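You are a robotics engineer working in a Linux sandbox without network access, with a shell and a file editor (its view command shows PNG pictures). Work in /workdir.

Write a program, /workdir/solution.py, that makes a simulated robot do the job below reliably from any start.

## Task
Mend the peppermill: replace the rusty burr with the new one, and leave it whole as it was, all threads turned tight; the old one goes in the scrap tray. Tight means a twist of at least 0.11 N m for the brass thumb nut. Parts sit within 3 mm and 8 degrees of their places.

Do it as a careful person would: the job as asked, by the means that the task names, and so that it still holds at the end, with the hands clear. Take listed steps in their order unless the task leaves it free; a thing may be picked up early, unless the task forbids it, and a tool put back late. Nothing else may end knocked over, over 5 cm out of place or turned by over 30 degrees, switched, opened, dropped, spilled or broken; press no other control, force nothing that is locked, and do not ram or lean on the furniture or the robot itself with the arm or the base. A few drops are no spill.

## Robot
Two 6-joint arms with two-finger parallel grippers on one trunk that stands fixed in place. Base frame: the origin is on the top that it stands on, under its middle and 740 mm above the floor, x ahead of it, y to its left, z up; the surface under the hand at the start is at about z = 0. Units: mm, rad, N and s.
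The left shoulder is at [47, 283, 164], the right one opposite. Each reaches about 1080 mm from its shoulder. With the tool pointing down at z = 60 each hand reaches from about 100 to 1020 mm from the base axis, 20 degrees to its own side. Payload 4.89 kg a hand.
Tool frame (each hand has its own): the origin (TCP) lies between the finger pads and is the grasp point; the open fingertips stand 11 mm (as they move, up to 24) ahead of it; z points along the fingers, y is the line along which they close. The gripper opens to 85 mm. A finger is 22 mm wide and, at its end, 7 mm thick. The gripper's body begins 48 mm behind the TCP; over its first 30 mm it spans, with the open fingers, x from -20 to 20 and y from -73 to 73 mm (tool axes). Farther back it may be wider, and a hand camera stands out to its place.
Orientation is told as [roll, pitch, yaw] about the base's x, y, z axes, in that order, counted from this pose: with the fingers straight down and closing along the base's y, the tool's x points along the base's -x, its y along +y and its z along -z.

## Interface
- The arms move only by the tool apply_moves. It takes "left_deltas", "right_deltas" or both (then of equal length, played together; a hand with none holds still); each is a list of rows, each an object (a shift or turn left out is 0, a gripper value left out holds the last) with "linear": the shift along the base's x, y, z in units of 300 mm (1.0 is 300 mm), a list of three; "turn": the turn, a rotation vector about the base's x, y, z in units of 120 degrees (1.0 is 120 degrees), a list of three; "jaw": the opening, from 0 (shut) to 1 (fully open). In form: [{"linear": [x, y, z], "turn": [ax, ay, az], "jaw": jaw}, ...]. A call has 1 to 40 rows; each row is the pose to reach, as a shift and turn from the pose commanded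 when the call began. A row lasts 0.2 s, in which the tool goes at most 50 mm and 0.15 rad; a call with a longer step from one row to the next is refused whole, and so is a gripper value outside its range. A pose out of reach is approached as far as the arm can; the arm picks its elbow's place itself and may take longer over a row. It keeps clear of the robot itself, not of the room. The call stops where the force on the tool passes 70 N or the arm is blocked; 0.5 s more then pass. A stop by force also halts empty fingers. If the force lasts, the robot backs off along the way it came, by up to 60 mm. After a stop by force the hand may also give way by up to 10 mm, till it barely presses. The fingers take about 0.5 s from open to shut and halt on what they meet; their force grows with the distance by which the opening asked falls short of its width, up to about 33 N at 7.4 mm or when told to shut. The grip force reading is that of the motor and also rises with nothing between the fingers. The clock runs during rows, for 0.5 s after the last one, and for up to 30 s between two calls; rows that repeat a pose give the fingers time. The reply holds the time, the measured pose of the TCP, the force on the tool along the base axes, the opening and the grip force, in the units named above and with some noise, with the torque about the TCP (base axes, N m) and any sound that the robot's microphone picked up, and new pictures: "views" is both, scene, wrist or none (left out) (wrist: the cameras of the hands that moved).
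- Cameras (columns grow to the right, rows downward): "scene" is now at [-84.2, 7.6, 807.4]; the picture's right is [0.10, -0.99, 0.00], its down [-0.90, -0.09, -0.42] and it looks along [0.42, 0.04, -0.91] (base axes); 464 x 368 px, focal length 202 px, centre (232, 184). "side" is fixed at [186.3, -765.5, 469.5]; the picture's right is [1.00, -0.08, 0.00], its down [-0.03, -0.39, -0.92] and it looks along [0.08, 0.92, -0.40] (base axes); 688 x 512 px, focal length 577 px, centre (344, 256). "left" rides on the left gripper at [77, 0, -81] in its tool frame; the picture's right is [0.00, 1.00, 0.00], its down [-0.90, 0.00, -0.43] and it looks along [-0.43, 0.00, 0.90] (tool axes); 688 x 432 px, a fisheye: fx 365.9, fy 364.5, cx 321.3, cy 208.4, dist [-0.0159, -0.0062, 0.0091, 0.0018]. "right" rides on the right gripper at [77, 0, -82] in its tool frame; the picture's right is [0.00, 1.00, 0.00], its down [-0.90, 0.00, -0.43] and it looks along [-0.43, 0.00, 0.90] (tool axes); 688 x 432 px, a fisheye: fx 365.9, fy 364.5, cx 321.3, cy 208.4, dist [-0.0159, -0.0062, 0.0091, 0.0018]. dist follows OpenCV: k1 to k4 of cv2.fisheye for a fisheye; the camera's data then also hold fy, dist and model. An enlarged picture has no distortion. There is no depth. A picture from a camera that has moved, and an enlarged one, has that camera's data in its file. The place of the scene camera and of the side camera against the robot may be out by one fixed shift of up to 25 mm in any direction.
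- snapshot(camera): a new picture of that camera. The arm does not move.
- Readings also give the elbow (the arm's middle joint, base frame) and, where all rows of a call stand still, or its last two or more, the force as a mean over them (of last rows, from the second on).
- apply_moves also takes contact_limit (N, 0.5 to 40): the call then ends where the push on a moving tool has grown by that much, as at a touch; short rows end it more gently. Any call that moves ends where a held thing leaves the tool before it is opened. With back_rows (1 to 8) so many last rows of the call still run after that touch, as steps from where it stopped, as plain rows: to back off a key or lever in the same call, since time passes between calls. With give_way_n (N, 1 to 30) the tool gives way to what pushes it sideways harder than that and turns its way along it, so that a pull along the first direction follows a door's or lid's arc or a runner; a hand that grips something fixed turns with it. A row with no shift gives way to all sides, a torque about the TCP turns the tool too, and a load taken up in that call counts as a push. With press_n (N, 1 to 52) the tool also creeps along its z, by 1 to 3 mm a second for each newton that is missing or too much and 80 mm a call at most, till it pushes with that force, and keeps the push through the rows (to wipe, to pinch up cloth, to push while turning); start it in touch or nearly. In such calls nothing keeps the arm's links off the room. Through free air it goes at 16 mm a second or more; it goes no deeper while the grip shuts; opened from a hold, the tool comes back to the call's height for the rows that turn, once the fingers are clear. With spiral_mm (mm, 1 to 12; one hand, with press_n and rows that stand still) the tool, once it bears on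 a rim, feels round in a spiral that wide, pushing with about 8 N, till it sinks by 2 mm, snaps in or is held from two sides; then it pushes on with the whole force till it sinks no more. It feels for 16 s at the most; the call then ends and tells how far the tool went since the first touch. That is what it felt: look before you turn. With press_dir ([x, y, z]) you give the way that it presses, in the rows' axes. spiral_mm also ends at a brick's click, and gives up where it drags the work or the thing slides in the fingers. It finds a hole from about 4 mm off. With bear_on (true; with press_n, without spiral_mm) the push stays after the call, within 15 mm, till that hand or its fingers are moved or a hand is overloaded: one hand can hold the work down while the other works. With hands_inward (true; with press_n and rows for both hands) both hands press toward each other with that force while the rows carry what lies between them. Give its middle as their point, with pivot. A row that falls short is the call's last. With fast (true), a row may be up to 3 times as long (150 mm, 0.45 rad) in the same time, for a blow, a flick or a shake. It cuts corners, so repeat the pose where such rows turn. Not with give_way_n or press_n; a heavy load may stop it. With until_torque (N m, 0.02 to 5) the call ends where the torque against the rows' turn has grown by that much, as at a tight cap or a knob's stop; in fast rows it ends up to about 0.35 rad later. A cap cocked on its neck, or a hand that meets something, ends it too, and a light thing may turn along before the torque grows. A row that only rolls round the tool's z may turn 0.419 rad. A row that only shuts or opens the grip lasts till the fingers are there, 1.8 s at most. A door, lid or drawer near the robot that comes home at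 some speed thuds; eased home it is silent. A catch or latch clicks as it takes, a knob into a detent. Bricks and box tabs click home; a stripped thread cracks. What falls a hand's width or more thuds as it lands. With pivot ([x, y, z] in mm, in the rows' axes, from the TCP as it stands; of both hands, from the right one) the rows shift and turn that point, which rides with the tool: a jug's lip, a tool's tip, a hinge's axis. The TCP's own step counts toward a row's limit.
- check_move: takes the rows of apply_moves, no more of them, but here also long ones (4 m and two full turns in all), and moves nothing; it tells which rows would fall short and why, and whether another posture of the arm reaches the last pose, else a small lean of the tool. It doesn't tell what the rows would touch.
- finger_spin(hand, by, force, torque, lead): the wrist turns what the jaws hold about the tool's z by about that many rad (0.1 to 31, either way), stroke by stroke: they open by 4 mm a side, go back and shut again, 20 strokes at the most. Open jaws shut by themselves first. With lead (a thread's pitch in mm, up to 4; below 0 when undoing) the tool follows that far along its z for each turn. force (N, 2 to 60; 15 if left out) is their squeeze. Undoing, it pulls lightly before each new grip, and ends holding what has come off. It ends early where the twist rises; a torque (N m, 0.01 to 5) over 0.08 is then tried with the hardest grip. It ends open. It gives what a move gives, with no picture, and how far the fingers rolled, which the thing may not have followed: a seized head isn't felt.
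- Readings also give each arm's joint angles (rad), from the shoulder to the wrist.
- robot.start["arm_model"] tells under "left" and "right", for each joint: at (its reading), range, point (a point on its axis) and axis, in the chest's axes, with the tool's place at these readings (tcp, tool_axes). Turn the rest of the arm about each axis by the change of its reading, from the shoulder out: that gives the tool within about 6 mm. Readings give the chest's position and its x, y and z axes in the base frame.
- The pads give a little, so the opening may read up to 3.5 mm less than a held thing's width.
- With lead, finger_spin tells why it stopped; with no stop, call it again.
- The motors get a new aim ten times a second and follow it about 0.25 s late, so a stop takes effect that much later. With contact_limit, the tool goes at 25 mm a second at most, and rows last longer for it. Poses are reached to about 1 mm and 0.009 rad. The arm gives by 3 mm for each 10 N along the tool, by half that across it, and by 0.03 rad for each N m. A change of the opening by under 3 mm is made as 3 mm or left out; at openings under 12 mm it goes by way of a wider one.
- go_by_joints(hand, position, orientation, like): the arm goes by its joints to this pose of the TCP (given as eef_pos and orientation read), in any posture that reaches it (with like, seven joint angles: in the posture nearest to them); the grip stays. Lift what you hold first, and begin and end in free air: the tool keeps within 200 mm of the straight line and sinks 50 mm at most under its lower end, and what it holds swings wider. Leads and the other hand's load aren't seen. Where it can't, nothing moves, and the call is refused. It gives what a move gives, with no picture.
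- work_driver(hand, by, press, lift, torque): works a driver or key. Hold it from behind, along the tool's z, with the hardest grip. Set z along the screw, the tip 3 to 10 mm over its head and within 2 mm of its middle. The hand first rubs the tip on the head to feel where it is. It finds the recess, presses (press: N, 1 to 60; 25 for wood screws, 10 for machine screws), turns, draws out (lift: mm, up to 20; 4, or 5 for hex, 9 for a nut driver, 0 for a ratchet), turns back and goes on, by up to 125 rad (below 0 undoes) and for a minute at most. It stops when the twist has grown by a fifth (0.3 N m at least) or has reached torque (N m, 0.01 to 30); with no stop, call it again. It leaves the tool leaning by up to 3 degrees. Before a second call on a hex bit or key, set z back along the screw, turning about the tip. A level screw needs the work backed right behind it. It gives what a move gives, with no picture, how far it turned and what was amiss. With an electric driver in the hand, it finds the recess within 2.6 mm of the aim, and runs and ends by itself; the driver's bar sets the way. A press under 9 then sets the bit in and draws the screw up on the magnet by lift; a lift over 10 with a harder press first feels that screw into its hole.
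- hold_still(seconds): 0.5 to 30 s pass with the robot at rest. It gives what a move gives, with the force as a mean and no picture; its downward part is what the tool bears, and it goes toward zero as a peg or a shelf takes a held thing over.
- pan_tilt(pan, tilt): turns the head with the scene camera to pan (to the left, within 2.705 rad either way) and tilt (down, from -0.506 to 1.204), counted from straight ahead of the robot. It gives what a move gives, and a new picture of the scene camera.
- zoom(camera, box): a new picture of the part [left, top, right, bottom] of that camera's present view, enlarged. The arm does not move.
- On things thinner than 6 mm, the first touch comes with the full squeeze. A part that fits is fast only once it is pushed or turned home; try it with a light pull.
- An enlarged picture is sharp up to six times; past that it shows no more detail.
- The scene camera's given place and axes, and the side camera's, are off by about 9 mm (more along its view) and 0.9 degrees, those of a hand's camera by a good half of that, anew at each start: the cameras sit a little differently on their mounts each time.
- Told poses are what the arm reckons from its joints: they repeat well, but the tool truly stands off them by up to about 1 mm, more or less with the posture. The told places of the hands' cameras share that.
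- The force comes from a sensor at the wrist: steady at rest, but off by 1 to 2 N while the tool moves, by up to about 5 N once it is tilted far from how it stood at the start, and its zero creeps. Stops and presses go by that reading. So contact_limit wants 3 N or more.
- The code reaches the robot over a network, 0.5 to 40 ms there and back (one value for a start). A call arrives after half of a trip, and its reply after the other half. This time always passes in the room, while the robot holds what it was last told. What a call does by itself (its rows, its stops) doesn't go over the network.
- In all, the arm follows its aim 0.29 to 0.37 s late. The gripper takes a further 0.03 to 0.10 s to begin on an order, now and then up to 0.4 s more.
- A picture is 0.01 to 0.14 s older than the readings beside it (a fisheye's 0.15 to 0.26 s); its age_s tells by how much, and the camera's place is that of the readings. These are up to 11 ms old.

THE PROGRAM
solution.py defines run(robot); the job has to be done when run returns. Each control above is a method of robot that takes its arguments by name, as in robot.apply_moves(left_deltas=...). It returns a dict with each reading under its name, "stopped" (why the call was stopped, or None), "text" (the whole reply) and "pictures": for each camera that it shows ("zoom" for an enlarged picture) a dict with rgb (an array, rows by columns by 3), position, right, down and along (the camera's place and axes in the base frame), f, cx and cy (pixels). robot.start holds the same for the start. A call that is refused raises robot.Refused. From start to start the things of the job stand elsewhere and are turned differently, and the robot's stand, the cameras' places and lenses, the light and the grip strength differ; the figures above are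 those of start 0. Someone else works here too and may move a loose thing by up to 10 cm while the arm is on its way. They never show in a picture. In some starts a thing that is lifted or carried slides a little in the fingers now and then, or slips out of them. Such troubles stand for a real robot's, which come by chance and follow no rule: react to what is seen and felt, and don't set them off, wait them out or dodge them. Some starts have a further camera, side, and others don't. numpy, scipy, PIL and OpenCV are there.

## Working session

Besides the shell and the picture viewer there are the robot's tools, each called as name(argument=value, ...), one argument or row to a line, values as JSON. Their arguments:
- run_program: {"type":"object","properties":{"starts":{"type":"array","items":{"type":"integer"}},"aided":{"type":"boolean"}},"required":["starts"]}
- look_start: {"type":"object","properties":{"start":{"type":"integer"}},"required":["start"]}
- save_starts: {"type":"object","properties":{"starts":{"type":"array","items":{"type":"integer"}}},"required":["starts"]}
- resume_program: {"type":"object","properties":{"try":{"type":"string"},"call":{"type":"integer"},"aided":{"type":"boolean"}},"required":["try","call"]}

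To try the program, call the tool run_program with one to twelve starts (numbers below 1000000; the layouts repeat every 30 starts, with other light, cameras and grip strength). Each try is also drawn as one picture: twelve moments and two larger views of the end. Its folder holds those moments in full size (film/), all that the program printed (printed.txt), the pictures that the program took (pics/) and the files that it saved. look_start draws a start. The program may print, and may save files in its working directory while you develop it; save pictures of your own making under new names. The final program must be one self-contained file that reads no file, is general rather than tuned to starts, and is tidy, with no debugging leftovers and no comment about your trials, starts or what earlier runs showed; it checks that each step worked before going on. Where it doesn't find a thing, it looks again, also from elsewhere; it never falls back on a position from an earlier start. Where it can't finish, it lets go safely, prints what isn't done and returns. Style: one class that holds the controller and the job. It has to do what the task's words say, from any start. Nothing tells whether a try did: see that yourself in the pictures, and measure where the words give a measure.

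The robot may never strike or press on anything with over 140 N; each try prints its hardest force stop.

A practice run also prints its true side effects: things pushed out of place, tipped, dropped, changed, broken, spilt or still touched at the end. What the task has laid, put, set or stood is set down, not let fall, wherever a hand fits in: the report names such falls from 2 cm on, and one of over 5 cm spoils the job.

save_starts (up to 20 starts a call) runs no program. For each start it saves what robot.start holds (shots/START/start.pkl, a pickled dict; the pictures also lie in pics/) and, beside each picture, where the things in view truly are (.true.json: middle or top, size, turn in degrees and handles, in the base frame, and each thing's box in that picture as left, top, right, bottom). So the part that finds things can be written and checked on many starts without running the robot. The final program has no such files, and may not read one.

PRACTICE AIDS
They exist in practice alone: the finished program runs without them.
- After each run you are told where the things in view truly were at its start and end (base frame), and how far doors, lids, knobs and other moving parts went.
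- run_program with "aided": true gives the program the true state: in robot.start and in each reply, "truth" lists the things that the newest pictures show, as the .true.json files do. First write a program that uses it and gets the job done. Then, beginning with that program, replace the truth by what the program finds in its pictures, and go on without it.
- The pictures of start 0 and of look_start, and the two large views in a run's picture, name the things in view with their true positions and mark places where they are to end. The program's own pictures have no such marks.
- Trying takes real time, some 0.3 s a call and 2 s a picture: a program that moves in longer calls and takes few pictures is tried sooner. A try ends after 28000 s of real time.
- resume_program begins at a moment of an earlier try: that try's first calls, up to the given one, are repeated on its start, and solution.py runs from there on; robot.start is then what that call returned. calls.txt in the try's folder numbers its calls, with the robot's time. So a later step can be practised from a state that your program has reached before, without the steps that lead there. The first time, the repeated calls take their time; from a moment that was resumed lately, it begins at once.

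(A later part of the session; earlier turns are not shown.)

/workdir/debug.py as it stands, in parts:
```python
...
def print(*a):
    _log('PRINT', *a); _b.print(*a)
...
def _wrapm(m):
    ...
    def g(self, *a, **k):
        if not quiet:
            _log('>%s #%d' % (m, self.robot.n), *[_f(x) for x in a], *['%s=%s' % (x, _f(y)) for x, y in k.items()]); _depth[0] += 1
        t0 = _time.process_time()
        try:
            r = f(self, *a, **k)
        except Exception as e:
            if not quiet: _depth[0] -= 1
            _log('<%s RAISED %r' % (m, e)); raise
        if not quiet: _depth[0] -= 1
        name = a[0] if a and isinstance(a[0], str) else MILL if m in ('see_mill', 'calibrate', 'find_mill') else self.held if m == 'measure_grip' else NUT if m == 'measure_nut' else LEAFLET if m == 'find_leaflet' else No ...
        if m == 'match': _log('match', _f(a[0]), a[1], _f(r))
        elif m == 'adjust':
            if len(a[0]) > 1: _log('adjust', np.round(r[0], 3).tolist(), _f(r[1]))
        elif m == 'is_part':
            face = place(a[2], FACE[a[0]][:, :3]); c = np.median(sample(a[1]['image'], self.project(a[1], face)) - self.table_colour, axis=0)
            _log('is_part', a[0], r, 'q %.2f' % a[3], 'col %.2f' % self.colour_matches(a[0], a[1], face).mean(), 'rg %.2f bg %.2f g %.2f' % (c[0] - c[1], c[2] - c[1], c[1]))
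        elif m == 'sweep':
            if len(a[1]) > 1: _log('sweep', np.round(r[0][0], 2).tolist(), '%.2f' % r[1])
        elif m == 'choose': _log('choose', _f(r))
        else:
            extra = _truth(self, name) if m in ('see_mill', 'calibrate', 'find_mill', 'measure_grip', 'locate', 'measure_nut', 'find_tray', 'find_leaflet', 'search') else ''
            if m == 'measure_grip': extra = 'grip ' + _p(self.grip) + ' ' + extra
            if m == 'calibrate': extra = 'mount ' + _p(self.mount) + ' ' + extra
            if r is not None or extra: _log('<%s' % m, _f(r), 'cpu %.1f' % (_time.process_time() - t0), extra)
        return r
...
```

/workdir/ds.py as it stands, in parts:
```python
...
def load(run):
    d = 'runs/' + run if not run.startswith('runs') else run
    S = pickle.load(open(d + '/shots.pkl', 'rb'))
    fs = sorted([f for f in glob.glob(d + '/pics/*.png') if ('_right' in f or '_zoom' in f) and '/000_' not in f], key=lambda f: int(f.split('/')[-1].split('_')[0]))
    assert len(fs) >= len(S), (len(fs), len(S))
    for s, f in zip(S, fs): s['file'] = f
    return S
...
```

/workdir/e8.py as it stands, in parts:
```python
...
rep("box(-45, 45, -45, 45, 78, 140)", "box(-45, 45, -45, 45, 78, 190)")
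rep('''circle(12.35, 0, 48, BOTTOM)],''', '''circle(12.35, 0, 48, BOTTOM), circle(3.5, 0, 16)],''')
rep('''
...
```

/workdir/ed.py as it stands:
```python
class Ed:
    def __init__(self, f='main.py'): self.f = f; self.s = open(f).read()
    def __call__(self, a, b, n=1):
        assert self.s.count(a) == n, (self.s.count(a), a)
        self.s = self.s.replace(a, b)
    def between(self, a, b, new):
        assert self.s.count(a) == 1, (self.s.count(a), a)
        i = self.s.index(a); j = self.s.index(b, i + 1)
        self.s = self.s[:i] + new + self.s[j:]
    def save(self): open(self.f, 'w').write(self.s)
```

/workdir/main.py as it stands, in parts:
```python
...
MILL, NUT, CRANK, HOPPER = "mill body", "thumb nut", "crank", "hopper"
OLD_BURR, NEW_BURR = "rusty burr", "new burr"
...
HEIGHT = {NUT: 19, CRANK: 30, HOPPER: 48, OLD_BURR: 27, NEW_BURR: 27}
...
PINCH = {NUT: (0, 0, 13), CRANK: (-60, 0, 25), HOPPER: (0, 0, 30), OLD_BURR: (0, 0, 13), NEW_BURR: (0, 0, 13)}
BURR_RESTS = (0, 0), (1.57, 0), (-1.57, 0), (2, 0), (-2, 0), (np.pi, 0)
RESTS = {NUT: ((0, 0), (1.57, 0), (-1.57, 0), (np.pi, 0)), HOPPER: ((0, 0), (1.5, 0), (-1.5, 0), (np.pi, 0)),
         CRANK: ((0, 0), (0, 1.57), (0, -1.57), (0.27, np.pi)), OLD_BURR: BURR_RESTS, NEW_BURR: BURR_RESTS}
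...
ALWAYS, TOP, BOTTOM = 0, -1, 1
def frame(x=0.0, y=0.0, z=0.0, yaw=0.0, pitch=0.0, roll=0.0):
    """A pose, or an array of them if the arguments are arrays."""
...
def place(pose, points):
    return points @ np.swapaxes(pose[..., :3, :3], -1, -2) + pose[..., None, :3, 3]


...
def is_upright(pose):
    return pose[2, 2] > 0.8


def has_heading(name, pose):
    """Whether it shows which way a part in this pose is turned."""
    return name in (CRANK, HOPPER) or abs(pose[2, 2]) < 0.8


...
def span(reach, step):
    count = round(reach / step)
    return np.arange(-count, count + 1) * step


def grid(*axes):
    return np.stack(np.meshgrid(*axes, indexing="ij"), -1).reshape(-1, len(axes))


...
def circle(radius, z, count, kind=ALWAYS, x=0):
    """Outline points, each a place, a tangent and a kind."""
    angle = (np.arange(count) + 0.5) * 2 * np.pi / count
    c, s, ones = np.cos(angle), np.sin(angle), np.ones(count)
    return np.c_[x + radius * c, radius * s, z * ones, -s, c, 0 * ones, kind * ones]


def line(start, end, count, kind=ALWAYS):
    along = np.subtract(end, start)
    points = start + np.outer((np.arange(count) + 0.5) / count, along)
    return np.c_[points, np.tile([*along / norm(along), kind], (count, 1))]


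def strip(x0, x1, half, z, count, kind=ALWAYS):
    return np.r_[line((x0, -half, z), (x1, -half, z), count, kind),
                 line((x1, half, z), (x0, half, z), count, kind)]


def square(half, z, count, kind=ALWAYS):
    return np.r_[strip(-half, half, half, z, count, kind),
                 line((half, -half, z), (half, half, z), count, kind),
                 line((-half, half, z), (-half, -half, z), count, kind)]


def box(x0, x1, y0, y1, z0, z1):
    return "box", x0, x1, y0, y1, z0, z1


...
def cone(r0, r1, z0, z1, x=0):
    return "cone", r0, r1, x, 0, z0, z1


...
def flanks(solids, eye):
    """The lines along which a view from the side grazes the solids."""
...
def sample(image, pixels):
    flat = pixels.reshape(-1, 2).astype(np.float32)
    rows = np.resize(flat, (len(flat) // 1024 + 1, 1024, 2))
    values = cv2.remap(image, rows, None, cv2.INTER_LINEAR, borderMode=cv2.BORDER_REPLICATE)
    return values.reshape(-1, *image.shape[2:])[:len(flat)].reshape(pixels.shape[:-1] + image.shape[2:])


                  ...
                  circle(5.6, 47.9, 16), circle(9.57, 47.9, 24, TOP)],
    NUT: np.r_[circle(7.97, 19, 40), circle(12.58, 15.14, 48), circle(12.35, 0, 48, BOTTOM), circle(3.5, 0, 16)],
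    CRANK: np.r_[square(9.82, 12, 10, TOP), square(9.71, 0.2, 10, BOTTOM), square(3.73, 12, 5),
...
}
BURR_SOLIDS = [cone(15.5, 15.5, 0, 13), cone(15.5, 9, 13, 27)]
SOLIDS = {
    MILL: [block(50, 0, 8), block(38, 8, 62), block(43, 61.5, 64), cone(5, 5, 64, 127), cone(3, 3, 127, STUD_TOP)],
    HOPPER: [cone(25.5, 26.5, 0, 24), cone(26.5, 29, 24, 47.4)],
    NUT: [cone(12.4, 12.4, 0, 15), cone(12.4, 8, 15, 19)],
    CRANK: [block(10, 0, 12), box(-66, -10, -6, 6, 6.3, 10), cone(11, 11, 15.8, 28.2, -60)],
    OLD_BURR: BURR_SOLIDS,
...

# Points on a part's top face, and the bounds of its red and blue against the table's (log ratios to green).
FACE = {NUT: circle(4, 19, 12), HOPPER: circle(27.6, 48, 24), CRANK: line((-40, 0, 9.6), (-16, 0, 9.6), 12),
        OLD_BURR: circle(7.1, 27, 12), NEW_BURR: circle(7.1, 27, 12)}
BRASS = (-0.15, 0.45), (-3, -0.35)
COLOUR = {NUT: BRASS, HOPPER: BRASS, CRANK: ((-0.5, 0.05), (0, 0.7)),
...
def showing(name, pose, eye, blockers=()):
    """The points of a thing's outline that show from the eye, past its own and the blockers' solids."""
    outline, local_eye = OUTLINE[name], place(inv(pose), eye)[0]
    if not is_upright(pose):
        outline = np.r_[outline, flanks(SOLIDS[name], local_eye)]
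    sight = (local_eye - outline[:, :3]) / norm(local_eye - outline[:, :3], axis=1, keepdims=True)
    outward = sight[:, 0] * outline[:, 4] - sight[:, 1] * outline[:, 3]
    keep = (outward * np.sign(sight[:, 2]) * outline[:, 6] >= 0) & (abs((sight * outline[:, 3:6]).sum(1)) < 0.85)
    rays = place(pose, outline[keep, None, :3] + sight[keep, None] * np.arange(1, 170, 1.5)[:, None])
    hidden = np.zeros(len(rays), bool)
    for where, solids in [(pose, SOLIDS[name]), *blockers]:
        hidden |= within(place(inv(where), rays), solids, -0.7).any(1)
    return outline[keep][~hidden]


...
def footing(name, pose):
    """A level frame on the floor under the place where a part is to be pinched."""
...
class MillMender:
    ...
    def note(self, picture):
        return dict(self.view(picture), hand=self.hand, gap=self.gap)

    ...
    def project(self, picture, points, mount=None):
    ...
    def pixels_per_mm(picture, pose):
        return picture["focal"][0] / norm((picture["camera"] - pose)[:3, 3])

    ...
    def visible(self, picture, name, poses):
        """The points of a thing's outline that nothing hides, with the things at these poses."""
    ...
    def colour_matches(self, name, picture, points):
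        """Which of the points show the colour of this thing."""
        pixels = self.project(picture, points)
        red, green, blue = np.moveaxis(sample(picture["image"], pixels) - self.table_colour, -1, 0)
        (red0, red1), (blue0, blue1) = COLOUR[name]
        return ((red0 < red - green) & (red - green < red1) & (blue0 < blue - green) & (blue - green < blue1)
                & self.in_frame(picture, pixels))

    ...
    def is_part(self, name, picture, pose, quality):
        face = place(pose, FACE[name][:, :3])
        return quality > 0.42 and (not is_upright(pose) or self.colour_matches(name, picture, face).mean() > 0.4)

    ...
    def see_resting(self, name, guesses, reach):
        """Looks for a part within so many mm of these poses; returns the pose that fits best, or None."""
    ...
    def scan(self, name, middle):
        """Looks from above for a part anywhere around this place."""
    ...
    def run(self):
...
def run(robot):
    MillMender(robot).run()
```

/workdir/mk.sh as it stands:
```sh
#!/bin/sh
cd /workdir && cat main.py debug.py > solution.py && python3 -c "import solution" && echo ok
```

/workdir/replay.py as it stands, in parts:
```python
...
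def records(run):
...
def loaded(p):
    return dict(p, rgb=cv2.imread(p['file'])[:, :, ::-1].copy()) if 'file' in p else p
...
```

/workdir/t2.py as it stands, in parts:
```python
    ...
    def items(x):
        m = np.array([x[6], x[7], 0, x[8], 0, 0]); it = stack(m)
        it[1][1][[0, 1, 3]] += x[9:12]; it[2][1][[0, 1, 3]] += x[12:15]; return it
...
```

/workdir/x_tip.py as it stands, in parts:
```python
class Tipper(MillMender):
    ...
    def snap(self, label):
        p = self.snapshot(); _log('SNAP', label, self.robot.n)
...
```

View /workdir/v/a.png

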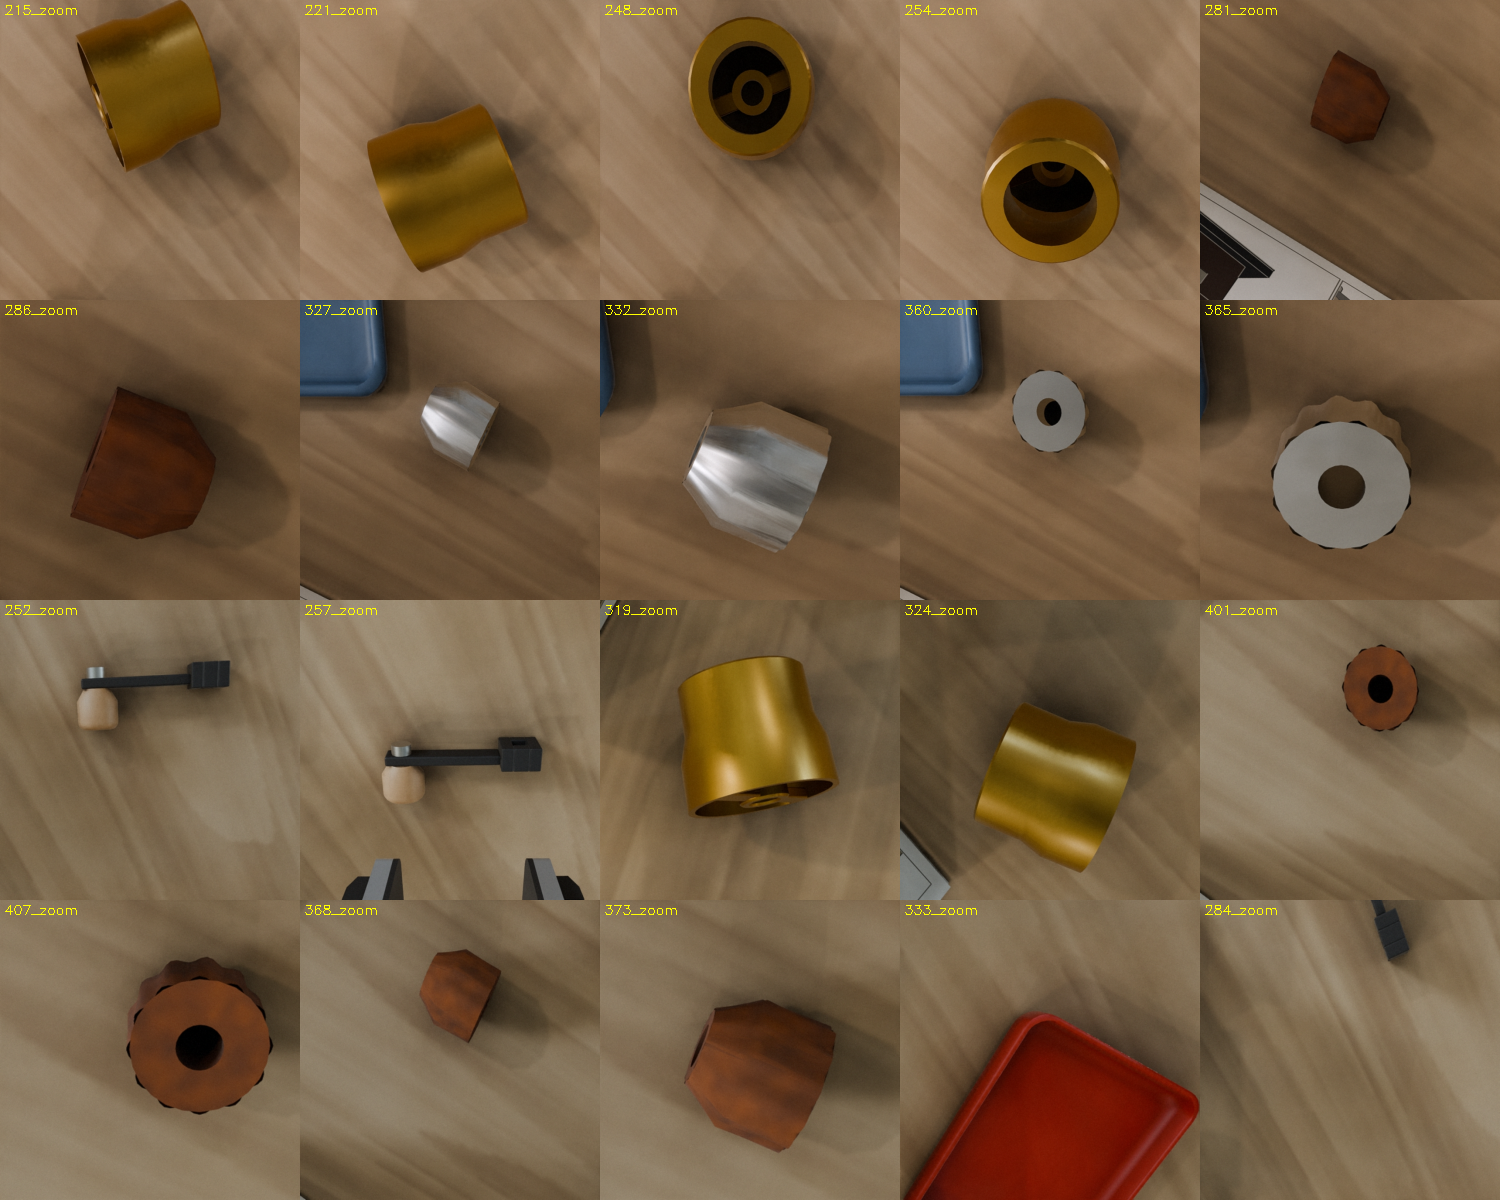

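```bash
cd /workdir && cat > off.py <<'E'
import pickle, numpy as np, cv2, replay, importlib
import main as M
from main import *
class Off:
    """A job for looking at the pictures of a run."""
    def __init__(self, run):
        self.recs = replay.records(run)
        class R: start = self.recs[0][2]
        self.job = MillMender(R)
        self.job.__dict__.update(pickle.load(open('runs/%s/state.pkl' % run, 'rb')))
        self.job.things = {k: v for k, v in self.job.things.items() if k not in FACE}
    def pic(self, call):
        k = call
        while 'right_eef_pos' not in self.recs[k][2]: k -= 1
        self.job.state = self.recs[k][2]; self.job.aim = self.job.hand
        p = replay.loaded(list(self.recs[call][2]['pictures'].values())[0])
        return dict(self.job.note(p), rgb=p['rgb'])
def pose(x, y, z, a, b, c): return frame(x, y, z, *np.radians([a, b, c]))
def show(T):
    return '(%.1f %.1f %.1f | %.1f %.1f %.1f)' % (*T[:3, 3], *np.degrees(Rotation.from_matrix(T[:3, :3]).as_euler('ZYX')))
def overlay(job, pic, name, P, size=420):
    im = np.ascontiguousarray(pic['rgb'][:, :, ::-1]); s = 2
    im = cv2.resize(im, None, fx=s, fy=s, interpolation=cv2.INTER_CUBIC)
    px = job.project(pic, place(P, job.visible(pic, name, {name: P})[:, :3]))
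    px = (px + .5) * s - .5
    c = (px.min(0) + px.max(0)) / 2; h = np.ptp(px, axis=0).max() * 0.62
    k = size / (2 * h)
    out = cv2.warpAffine(im, np.array([[k, 0, size / 2 - k * c[0]], [0, k, size / 2 - k * c[1]]]), (size, size))
    for u, v in (px - c) * k + size / 2: cv2.circle(out, (int(u * 16), int(v * 16)), 18, (0, 255, 0), -1, cv2.LINE_AA, 4)
    return out
E
cat > t5.py <<'E'
from off import *
A, B = Off('028_start16'), Off('028_start14')
cases = [(A, 186, HOPPER, pose(134.1,-109.1,25,-20.5,85.2,0)), (A, 246, OLD_BURR, pose(442.1,-71,15.1,99.1,89.8,0)), (B, 328, OLD_BURR, pose(318.2,-126.2,15.6,94.5,87.8,180)),
         (A, 289, NEW_BURR, pose(402.6,-106.9,15.4,90.9,89.1,180))]
for O, c, name, P in cases:
    pic = O.pic(c); job = O.job
    eye = place(inv(P), (pic['camera'] @ job.mount)[:3, 3])[0]
    R = 27 if name == HOPPER else 14
    out = []
    for z in np.arange(1, HEIGHT[name], 2.0):
        rs = []
        for side in (-1, 1):
            ang = np.arctan2(eye[1], eye[0]) + side * np.arccos(R / np.hypot(*eye[:2]))
            r = np.arange(R - 6, R + 4, 0.05)
            px = job.project(pic, place(P, np.c_[r * np.cos(ang), r * np.sin(ang), z + 0 * r]))
            prof = sample(pic['image'], px); prof = prof - prof.mean(1, keepdims=True) * 0.6
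            g = cv2.GaussianBlur(norm(np.diff(prof, axis=0), axis=1), (0, 0), 3).ravel()
            rs.append(r[g.argmax()])
        out.append('%d:%.1f' % (z, np.mean(rs)))
    print(name, ' '.join(out))
cases += [(A, 216, HOPPER, pose(162.1,-121.6,48,-171.2,0,180)), (A, 320, NEW_BURR, pose(401,-122.4,27,90,0,180)), (B, 215, CRANK, pose(143.7,130.4,10.9,155.8,0,90)), (B, 220, CRANK, pose(143.7,130.4,10.9,155.8,0,90))]
ims = [overlay(O.job, O.pic(c), n, P) for O, c, n, P in cases]
cv2.imwrite('v/a.png', np.vstack([np.hstack(ims[:4]), np.hstack(ims[4:])]))
E
python3 t5.py
```

```text
hopper 1:23.2 3:25.8 5:25.3 7:25.8 9:25.8 11:25.7 13:25.8 15:25.7 17:25.8 19:25.8 21:25.8 23:26.3 25:26.9 27:27.5 29:28.1 31:28.6 33:29.0 35:29.0 37:29.0 39:29.0 41:29.0 43:28.8 45:28.7 47:29.2
rusty burr 1:16.2 3:16.2 5:16.2 7:16.1 9:16.1 11:16.1 13:16.1 15:16.1 17:15.9 19:14.6 21:13.1 23:11.8 25:10.4
rusty burr 1:16.2 3:16.1 5:16.0 7:15.9 9:15.9 11:15.9 13:15.9 15:16.0 17:15.5 19:14.1 21:12.7 23:11.4 25:10.3
new burr 1:13.2 3:16.2 5:16.1 7:16.1 9:16.1 11:16.0 13:16.0 15:16.0 17:14.5 19:14.9 21:13.5 23:12.2 25:10.9
```

View /workdir/v/a.png

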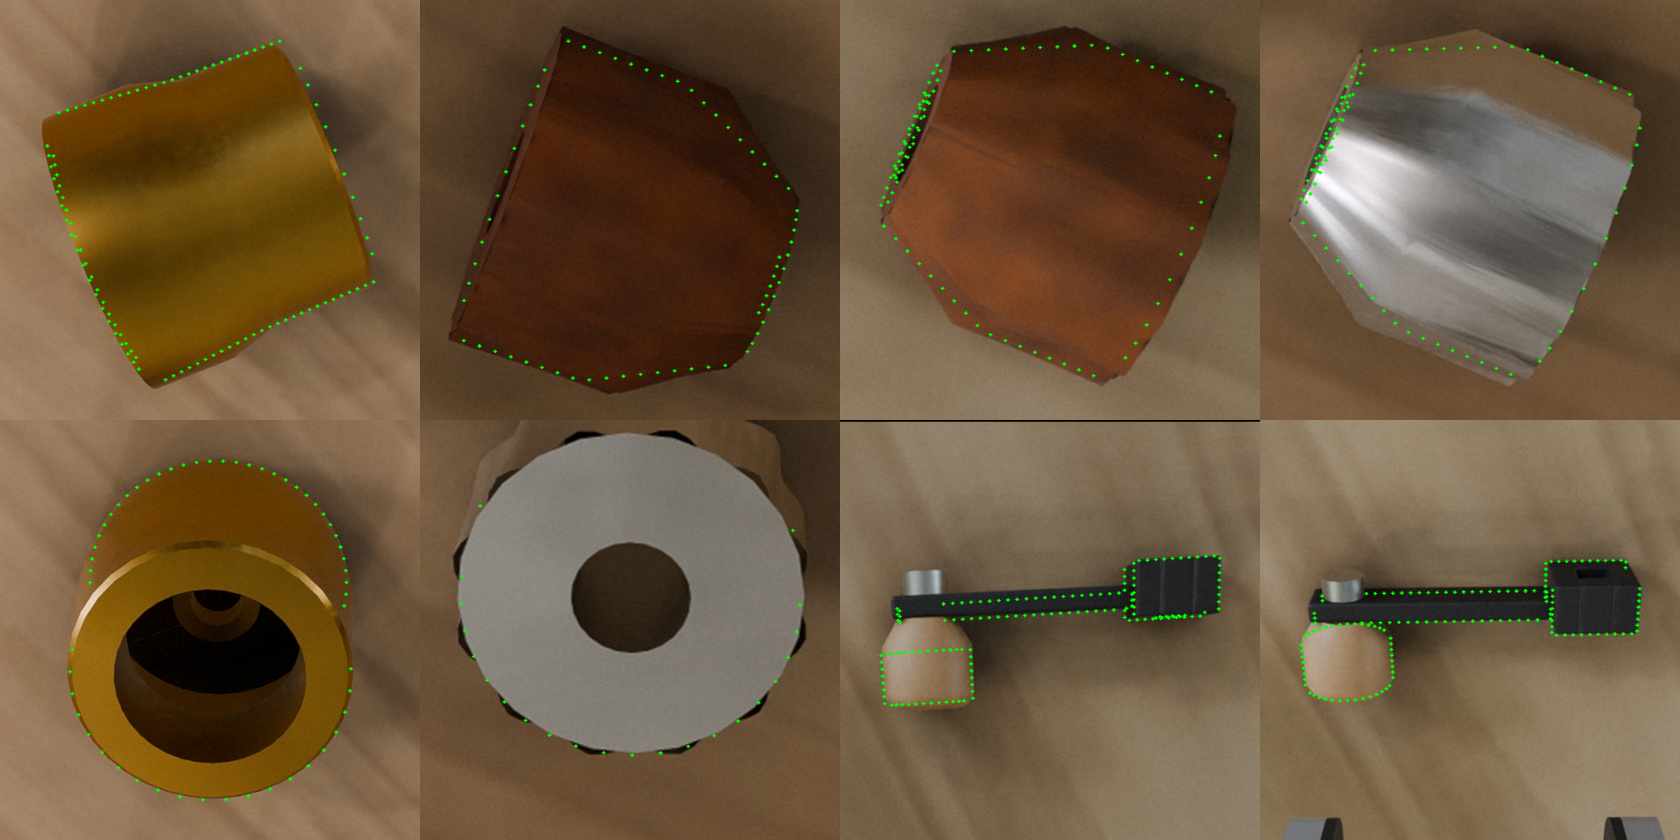

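```bash
cd /workdir && cp runs/028_start16/state.pkl /tmp/s.pkl && ls runs/027_start16/state.pkl && cat > e10.py <<'E'
from ed import Ed
rep = Ed()
rep("circle(12.35, 0, 48, BOTTOM), circle(3.5, 0, 16)],", "circle(12.35, 0, 48, BOTTOM)],")
rep("BURR_SOLIDS = [cone(15.5, 15.5, 0, 13), cone(15.5, 9, 13, 27)]",
    '''BURR_UNDERSIDE = np.r_[circle(15, 0, 40), circle(5.2, 0, 24)]
UNDERSIDE = {NUT: np.r_[circle(12.35, 0, 40), circle(3.5, 0, 20)], HOPPER: np.r_[circle(24.6, 0, 48), circle(17.3, 0, 48)],
             CRANK: np.r_[square(3.73, 0, 5), circle(4.5, 0.3, 16, x=-60)], OLD_BURR: BURR_UNDERSIDE, NEW_BURR: BURR_UNDERSIDE}
BURR_SOLIDS = [cone(15.85, 15.85, 0, 17), cone(15.85, 9.1, 17, 27)]''')
rep("HOPPER: [cone(25.5, 26.5, 0, 24), cone(26.5, 29, 24, 47.4)],", "HOPPER: [cone(25.8, 25.8, 0, 22), cone(25.8, 29, 22, 32.5), cone(29, 29, 32.5, 47.4)],")
rep("box(-66, -10, -6, 6, 6.3, 10), cone(11, 11, 15.8, 28.2, -60)],", "box(-66, -10, -6, 6, 6.3, 10), cone(11, 11, 15.8, 28.2, -60), cone(4.5, 4.5, 0.3, 6, -60)],")
rep("outline = np.r_[outline, flanks(SOLIDS[name], local_eye)]", "outline = np.r_[outline, UNDERSIDE[name], flanks(SOLIDS[name], local_eye)]")
rep("(2, 0), (-2, 0)", "(2.15, 0), (-2.15, 0)")
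rep("(1.5, 0), (-1.5, 0)", "(1.46, 0), (-1.46, 0)")
rep('''# Points on a part's top face, and the bounds''', '''# Points that show a part's colour when it stands and when it has fallen, and the bounds''')
rep('''BRASS = (''', '''FOOT = {NUT: circle(8, 3, 12), HOPPER: circle(21, 3, 24), CRANK: line((-40, 0, 8), (-16, 0, 8), 12),
        OLD_BURR: circle(9, 3, 12), NEW_BURR: circle(9, 3, 12)}
BRASS = (''')
rep('''        face = place(pose, FACE[name][:, :3])
        return quality > 0.42 and (not is_upright(pose) or self.colour_matches(name, picture, face).mean() > 0.4)''',
'''        face = place(pose, (FACE if is_upright(pose) else FOOT)[name][:, :3])
        return quality > 0.42 and self.colour_matches(name, picture, face).mean() > 0.4''')
rep.save()
rep = Ed('debug.py')
rep("face = place(a[2], FACE[a[0]][:, :3])", "face = place(a[2], (FACE if is_upright(a[2]) else FOOT)[a[0]][:, :3])")
rep.save()
E
python3 e10.py && cat > t6.py <<'E'
from off import *
import time
N, A, B = Off('027_start16'), Off('028_start16'), Off('028_start14')
cases = [(N,184,186,NUT,'side'),(N,189,191,NUT,'side'),(N,208,210,NUT,'down'),(N,213,215,NUT,'down'),(A,179,181,HOPPER,'side'),(A,209,211,HOPPER,'down'),(A,239,241,OLD_BURR,'side'),(A,282,284,NEW_BURR,'side'),(A,313,315,NEW_BURR,'down'),
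  (B,213,215,CRANK,'side'),(B,275,277,HOPPER,'side'),(B,285,287,HOPPER,'side'),(B,321,323,OLD_BURR,'side'),(B,353,355,OLD_BURR,'down')]
for O, s, z, name, what in cases:
    job = O.job; zoom = O.pic(z); snap = O.pic(s)
    job.look_from = lambda *a: None; job.snapshot = lambda: snap; job.zoom = lambda *a: zoom
    job.lost = {name: frame()}; job.things = {k: v for k, v in job.things.items() if k not in FACE}; job.things[name] = frame()
    log = []
    def match(picture, nm, P, *a):
        r = MillMender.match(job, picture, nm, P, *a)
        face = place(r[0], (FACE if is_upright(P) else FOOT)[nm][:, :3])
        log.append('%d°:%.2f/%d/c%.1f' % (np.degrees(np.arccos(np.clip(r[0][2, 2], -1, 1))), r[1], len(job.visible(picture, nm, {nm: r[0]})), job.colour_matches(nm, picture, face).mean())); return r
    job.match = match
    t = time.time(); ok = job.scan(name, snap['hand'][:2, 3])
    print(name, what, z, ok, show(job.things[name]), '%.1fs' % (time.time() - t), '\n    ', ' '.join(log[:12]))
E
python3 t6.py
```

```text
runs/027_start16/state.pkl
thumb nut side 186 True (183.4 94.3 12.7 | -115.8 89.2 -180.0) 1.6s 
     0°:0.00/0/c0.0 180°:0.00/0/c0.0 89°:0.00/0/c0.0 89°:0.00/0/c0.0 90°:0.79/119/c0.8 179°:0.33/140/c0.8 0°:0.32/100/c1.0 88°:0.64/122/c0.8
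thumb nut side 191 True (193.6 99.8 12.7 | 154.6 -89.3 -180.0) 1.3s 
     90°:0.69/109/c1.0 88°:0.67/108/c1.0 0°:0.46/110/c1.0 179°:0.57/116/c0.9
thumb nut down 210 True (179.7 110.8 19.0 | -180.0 -0.7 -180.0) 1.3s 
     179°:0.72/140/c1.0 0°:0.67/102/c1.0 90°:0.35/122/c1.0 90°:0.31/117/c1.0
thumb nut down 215 True (179.9 110.8 19.0 | -180.0 0.4 180.0) 1.4s 
     179°:0.81/115/c1.0 0°:0.56/110/c0.7 90°:0.49/111/c0.8 89°:0.41/106/c0.8
hopper side 181 True (134.9 -109.6 25.6 | -20.9 84.5 -0.0) 3.6s 
     180°:0.00/0/c0.0 83°:0.00/0/c0.0 0°:0.00/0/c0.0 83°:0.00/0/c0.0 84°:0.43/162/c1.0 84°:0.73/183/c0.9 0°:0.22/190/c0.5 179°:0.30/132/c1.0
hopper down 211 True (161.8 -121.8 48.1 | -135.1 1.4 180.0) 3.1s 
     178°:0.66/150/c1.0 83°:0.27/186/c0.7 83°:0.25/185/c0.8 0°:0.35/202/c0.0
rusty burr side 241 True (441.1 -72.0 15.1 | -82.2 -89.6 0.0) 2.0s 
     89°:0.93/104/c1.0 89°:0.93/104/c1.0 123°:0.29/122/c1.0 179°:0.36/89/c1.0 122°:0.31/122/c1.0 0°:0.25/82/c0.8
new burr side 284 True (416.3 -119.8 15.1 | 0.5 -89.9 -0.2) 2.4s 
     89°:0.36/114/c1.0 89°:0.56/107/c1.0 122°:0.30/109/c1.0 179°:0.28/89/c1.0 123°:0.21/121/c1.0 0°:0.20/85/c1.0
new burr down 315 True (400.2 -122.6 27.0 | -180.0 0.1 -180.0) 2.3s 
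     179°:0.54/89/c1.0 90°:0.43/104/c1.0 90°:0.45/105/c1.0 0°:0.47/85/c1.0 123°:0.31/120/c0.8 122°:0.32/121/c0.9
crank side 215 True (143.3 130.3 11.3 | 155.7 -0.0 90.8) 8.8s 
     90°:0.47/173/c1.0 0°:0.22/132/c0.0 164°:0.22/140/c0.0 89°:0.31/168/c0.4
hopper side 277 True (416.2 167.4 25.0 | -61.8 -83.2 0.0) 4.4s 
     83°:0.55/189/c1.0 84°:0.43/186/c0.8 0°:0.29/198/c0.6 179°:0.34/146/c0.8
hopper side 287 True (416.5 168.2 24.7 | -61.2 -82.6 -0.0) 2.7s 
     82°:0.62/184/c0.9 82°:0.40/173/c1.0 0°:0.26/205/c0.4 179°:0.32/148/c0.8
rusty burr side 323 True (317.7 -126.7 14.6 | -86.8 87.7 -0.0) 2.5s 
     87°:0.79/112/c1.0 87°:0.79/112/c1.0 179°:0.29/90/c1.0 122°:0.27/120/c0.8 123°:0.26/120/c1.0 0°:0.19/72/c0.0
rusty burr down 355 True (313.5 -132.6 27.0 | -180.0 -0.1 -180.0) 2.5s 
     179°:0.55/92/c1.0 90°:0.52/103/c1.0 90°:0.50/104/c1.0 0°:0.50/82/c1.0 122°:0.25/112/c0.8 123°:0.29/112/c0.8
```

```bash
cd /workdir && cat > t7.py <<'E'
from off import *
N, A, B = Off('027_start16'), Off('028_start16'), Off('028_start14')
cases = [(N,191,NUT,pose(183.4,94.3,12.7,-115.8,89.2,180)),(N,210,NUT,pose(179.7,110.8,19,0,0,180)),(N,215,NUT,pose(179.7,110.8,19,0,0,180)),(A,211,HOPPER,pose(161.8,-121.8,48,0,0,180)),
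 (A,315,NEW_BURR,pose(400.2,-122.6,27,0,0,180)),(B,355,OLD_BURR,pose(313.5,-132.6,27,0,0,180)),(B,215,CRANK,pose(143.3,130.3,11,155.7,0,90)),(B,277,HOPPER,pose(416.2,167.4,25.6,-61.8,-83.2,0))]
ims=[]
for O,c,n,P in cases:
    pic=O.pic(c); job=O.job
    P,q=job.match(pic,n,P,footing(n,P),grid(span(3,1),span(3,1),[0],span(.1,.04)),.7,(3,3,1,.1,.03,.002))
    print(c,n,show(P),'%.2f'%q,'scale %.1f'%job.pixels_per_mm(pic,P))
    ims.append(overlay(job,pic,n,P))
cv2.imwrite('v/a.png', np.vstack([np.hstack(ims[:4]), np.hstack(ims[4:])]))
E
python3 t7.py
```

```text
191 thumb nut (183.7 94.6 12.5 | -116.2 89.7 180.0) 0.95 scale 9.4
210 thumb nut (179.7 110.8 19.0 | -0.7 0.7 180.0) 0.74 scale 4.7
215 thumb nut (179.9 110.7 19.2 | -0.1 -0.4 -180.0) 0.85 scale 9.5
211 hopper (161.8 -121.7 48.7 | -0.0 0.0 180.0) 0.66 scale 4.8
315 new burr (400.2 -122.6 27.2 | -1.8 -0.1 180.0) 0.57 scale 4.7
355 rusty burr (313.5 -132.6 27.2 | 0.2 0.1 180.0) 0.53 scale 4.8
215 crank (143.2 130.6 10.9 | 155.1 0.0 89.7) 0.47 scale 3.7
277 hopper (416.2 167.5 25.2 | -61.7 -83.3 0.0) 0.51 scale 5.5
```

View /workdir/v/a.png

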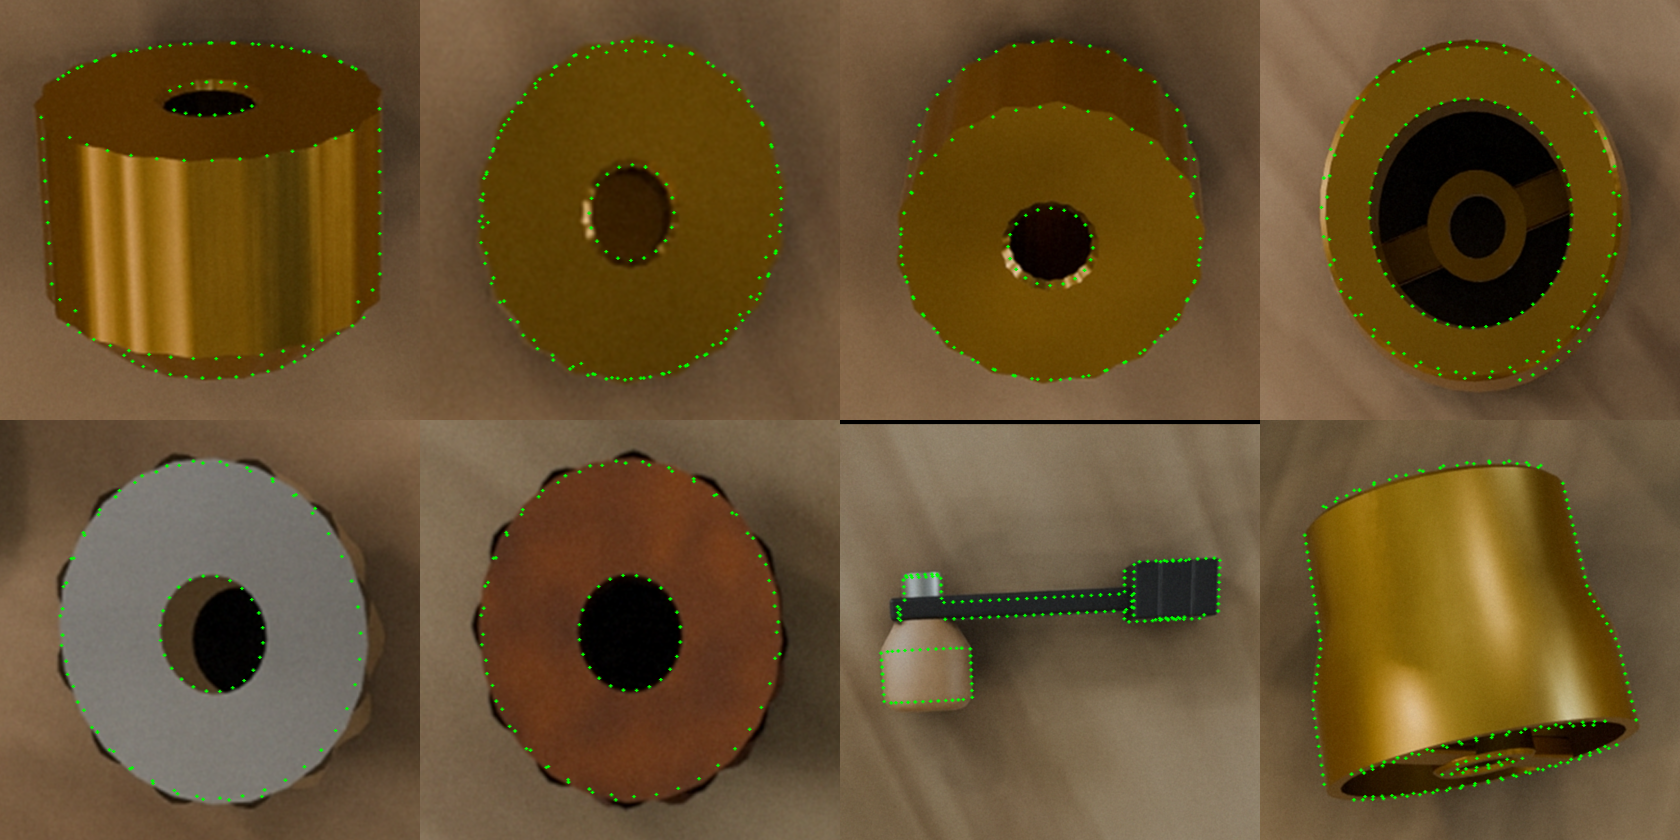

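```bash
cd /workdir && cat > e11.py <<'E'
from ed import Ed
rep = Ed()
rep.between("BURR_UNDERSIDE =", "BURR_SOLIDS =", '''FALLEN_BURR = np.r_[circle(5.22, 27, 20), circle(8.99, 27, 30), circle(15.3, 0, 40), circle(5.25, 0, 24)]
FALLEN_OUTLINE = {
    NUT: np.r_[circle(7.97, 19, 24), circle(12.58, 15.14, 30, TOP), circle(12.45, 0, 40), circle(3.7, 0, 24)],
    HOPPER: np.r_[circle(28.7, 47.6, 48), circle(26.28, 48, 30), circle(25.6, 0.9, 48), circle(17.3, 0, 48)],
    CRANK: np.r_[square(9.82, 12, 8, TOP), square(9.71, 0.2, 8, BOTTOM), square(3.73, 0, 4),
                 strip(-56, -12, 5.5, 10.6, 20, TOP), strip(-56, -12, 5.5, 5.3, 20, BOTTOM),
                 circle(4.5, 0.3, 12, x=-60), circle(9, 30, 20, TOP, -60)],
    OLD_BURR: FALLEN_BURR,
    NEW_BURR: FALLEN_BURR,
}
''')
rep("np.r_[outline, UNDERSIDE[name], flanks(", "np.r_[FALLEN_OUTLINE[name], flanks(")
rep("cone(12.4, 12.4, 0, 15), cone(12.4, 8, 15, 19)", "cone(12.6, 12.6, 0, 15), cone(12.6, 8, 15, 19)")
rep("box(-66, -10, -6, 6, 6.3, 10)", "box(-68, -10, -6, 6, 6.3, 10)")
rep('''            turn = min(reach / 50, 0.25) if has_heading(name, guess) else 0.01
            shifts = grid(span(reach, 1), span(reach, 1), [0], span(turn, 0.04))
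''', '''            turn = (turns or min(reach / 50, 0.25)) if has_heading(name, guess) else 0.01
            shifts = grid(span(reach, 1), span(reach, 1), [0], span(turn, max(turn / 16, 0.04)))
''')
rep("def see_resting(self, name, guesses, reach):", "def see_resting(self, name, guesses, reach, turns=None):")
rep("for rest in order], 8)", "for rest in order], 8, 1.6 * (name != CRANK))")
rep("(reach, reach, 0.4, turn, sway, 0.002)", "(reach, reach, 0.4 if is_upright(guess) else 1, turn, sway, 0.002)")
rep.save()
E
python3 e11.py && python3 t6.py
```

```text
thumb nut side 186 True (183.3 94.3 12.6 | -115.7 89.2 180.0) 1.2s 
     91°:0.66/92/c0.8 90°:0.71/76/c0.8 0°:0.32/100/c1.0 179°:0.34/73/c0.8
thumb nut side 191 True (180.9 106.0 12.4 | -25.2 89.6 -0.0) 1.1s 
     89°:0.66/83/c1.0 90°:0.62/68/c0.9 0°:0.46/110/c1.0 179°:0.56/79/c0.8
thumb nut down 210 True (179.5 110.8 -0.0 | 0.0 -0.0 0.0) 1.1s 
     179°:0.66/73/c1.0 0°:0.67/102/c1.0 89°:0.37/89/c1.0 89°:0.32/87/c1.0
thumb nut down 215 True (179.9 110.7 19.1 | 180.0 -0.0 180.0) 1.1s 
     179°:0.88/80/c1.0 0°:0.56/110/c0.7 89°:0.56/83/c1.0 89°:0.53/82/c0.9
hopper side 181 True (134.7 -109.5 24.6 | -20.9 83.0 -0.0) 3.3s 
     179°:0.00/0/c0.0 0°:0.00/0/c0.0 83°:0.00/0/c0.0 83°:0.00/0/c0.0 83°:0.45/117/c1.0 82°:0.83/122/c1.0 0°:0.22/189/c0.5 179°:0.26/96/c0.8
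hopper down 211 True (161.8 -121.7 48.8 | -111.5 1.2 180.0) 2.8s 
     178°:0.83/107/c1.0 83°:0.22/124/c0.5 84°:0.25/124/c0.6 0°:0.37/202/c0.0
rusty burr side 241 True (441.1 -72.0 15.2 | -82.2 -89.7 0.0) 1.7s 
     89°:0.94/78/c1.0 89°:0.94/78/c1.0 123°:0.33/98/c1.0 123°:0.37/98/c1.0 179°:0.32/66/c1.0 0°:0.25/82/c0.8
new burr side 284 True (416.4 -119.3 15.1 | -178.0 -89.8 -179.9) 2.0s 
     90°:0.45/91/c1.0 90°:0.49/80/c1.0 122°:0.29/93/c1.0 0°:0.20/85/c1.0 123°:0.22/98/c1.0 179°:0.22/66/c1.0
new burr down 315 True (400.2 -122.4 27.3 | -180.0 0.0 -180.0) 2.0s 
     179°:0.92/66/c1.0 89°:0.54/80/c1.0 89°:0.52/80/c1.0 0°:0.47/85/c1.0 123°:0.25/98/c1.0 123°:0.24/98/c1.0
crank side 215 True (142.9 130.3 11.8 | 154.9 0.0 92.0) 8.6s 
     92°:0.67/135/c1.0 0°:0.22/132/c0.0 164°:0.22/96/c0.0 89°:0.22/138/c0.4
hopper side 277 True (416.3 167.3 24.6 | -61.0 -82.9 -0.0) 4.0s 
     82°:0.69/125/c1.0 85°:0.49/124/c0.8 0°:0.28/198/c0.5 179°:0.36/111/c0.8
hopper side 287 True (417.0 166.8 25.5 | -61.9 -84.3 -0.0) 2.7s 
     84°:0.88/105/c0.9 84°:0.87/105/c0.9 179°:0.31/117/c0.9 0°:0.22/204/c0.4
rusty burr side 323 True (317.7 -126.6 14.7 | 93.1 -87.9 0.0) 2.3s 
     87°:0.78/92/c1.0 87°:0.79/92/c1.0 123°:0.32/98/c0.8 179°:0.24/66/c0.8 123°:0.32/98/c0.8 0°:0.19/72/c0.0
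rusty burr down 355 True (313.6 -132.6 27.2 | -180.0 -0.1 -180.0) 2.3s 
     179°:0.94/66/c1.0 90°:0.55/78/c1.0 90°:0.59/78/c1.0 0°:0.50/82/c1.0 123°:0.31/93/c0.8 123°:0.28/91/c0.8
```

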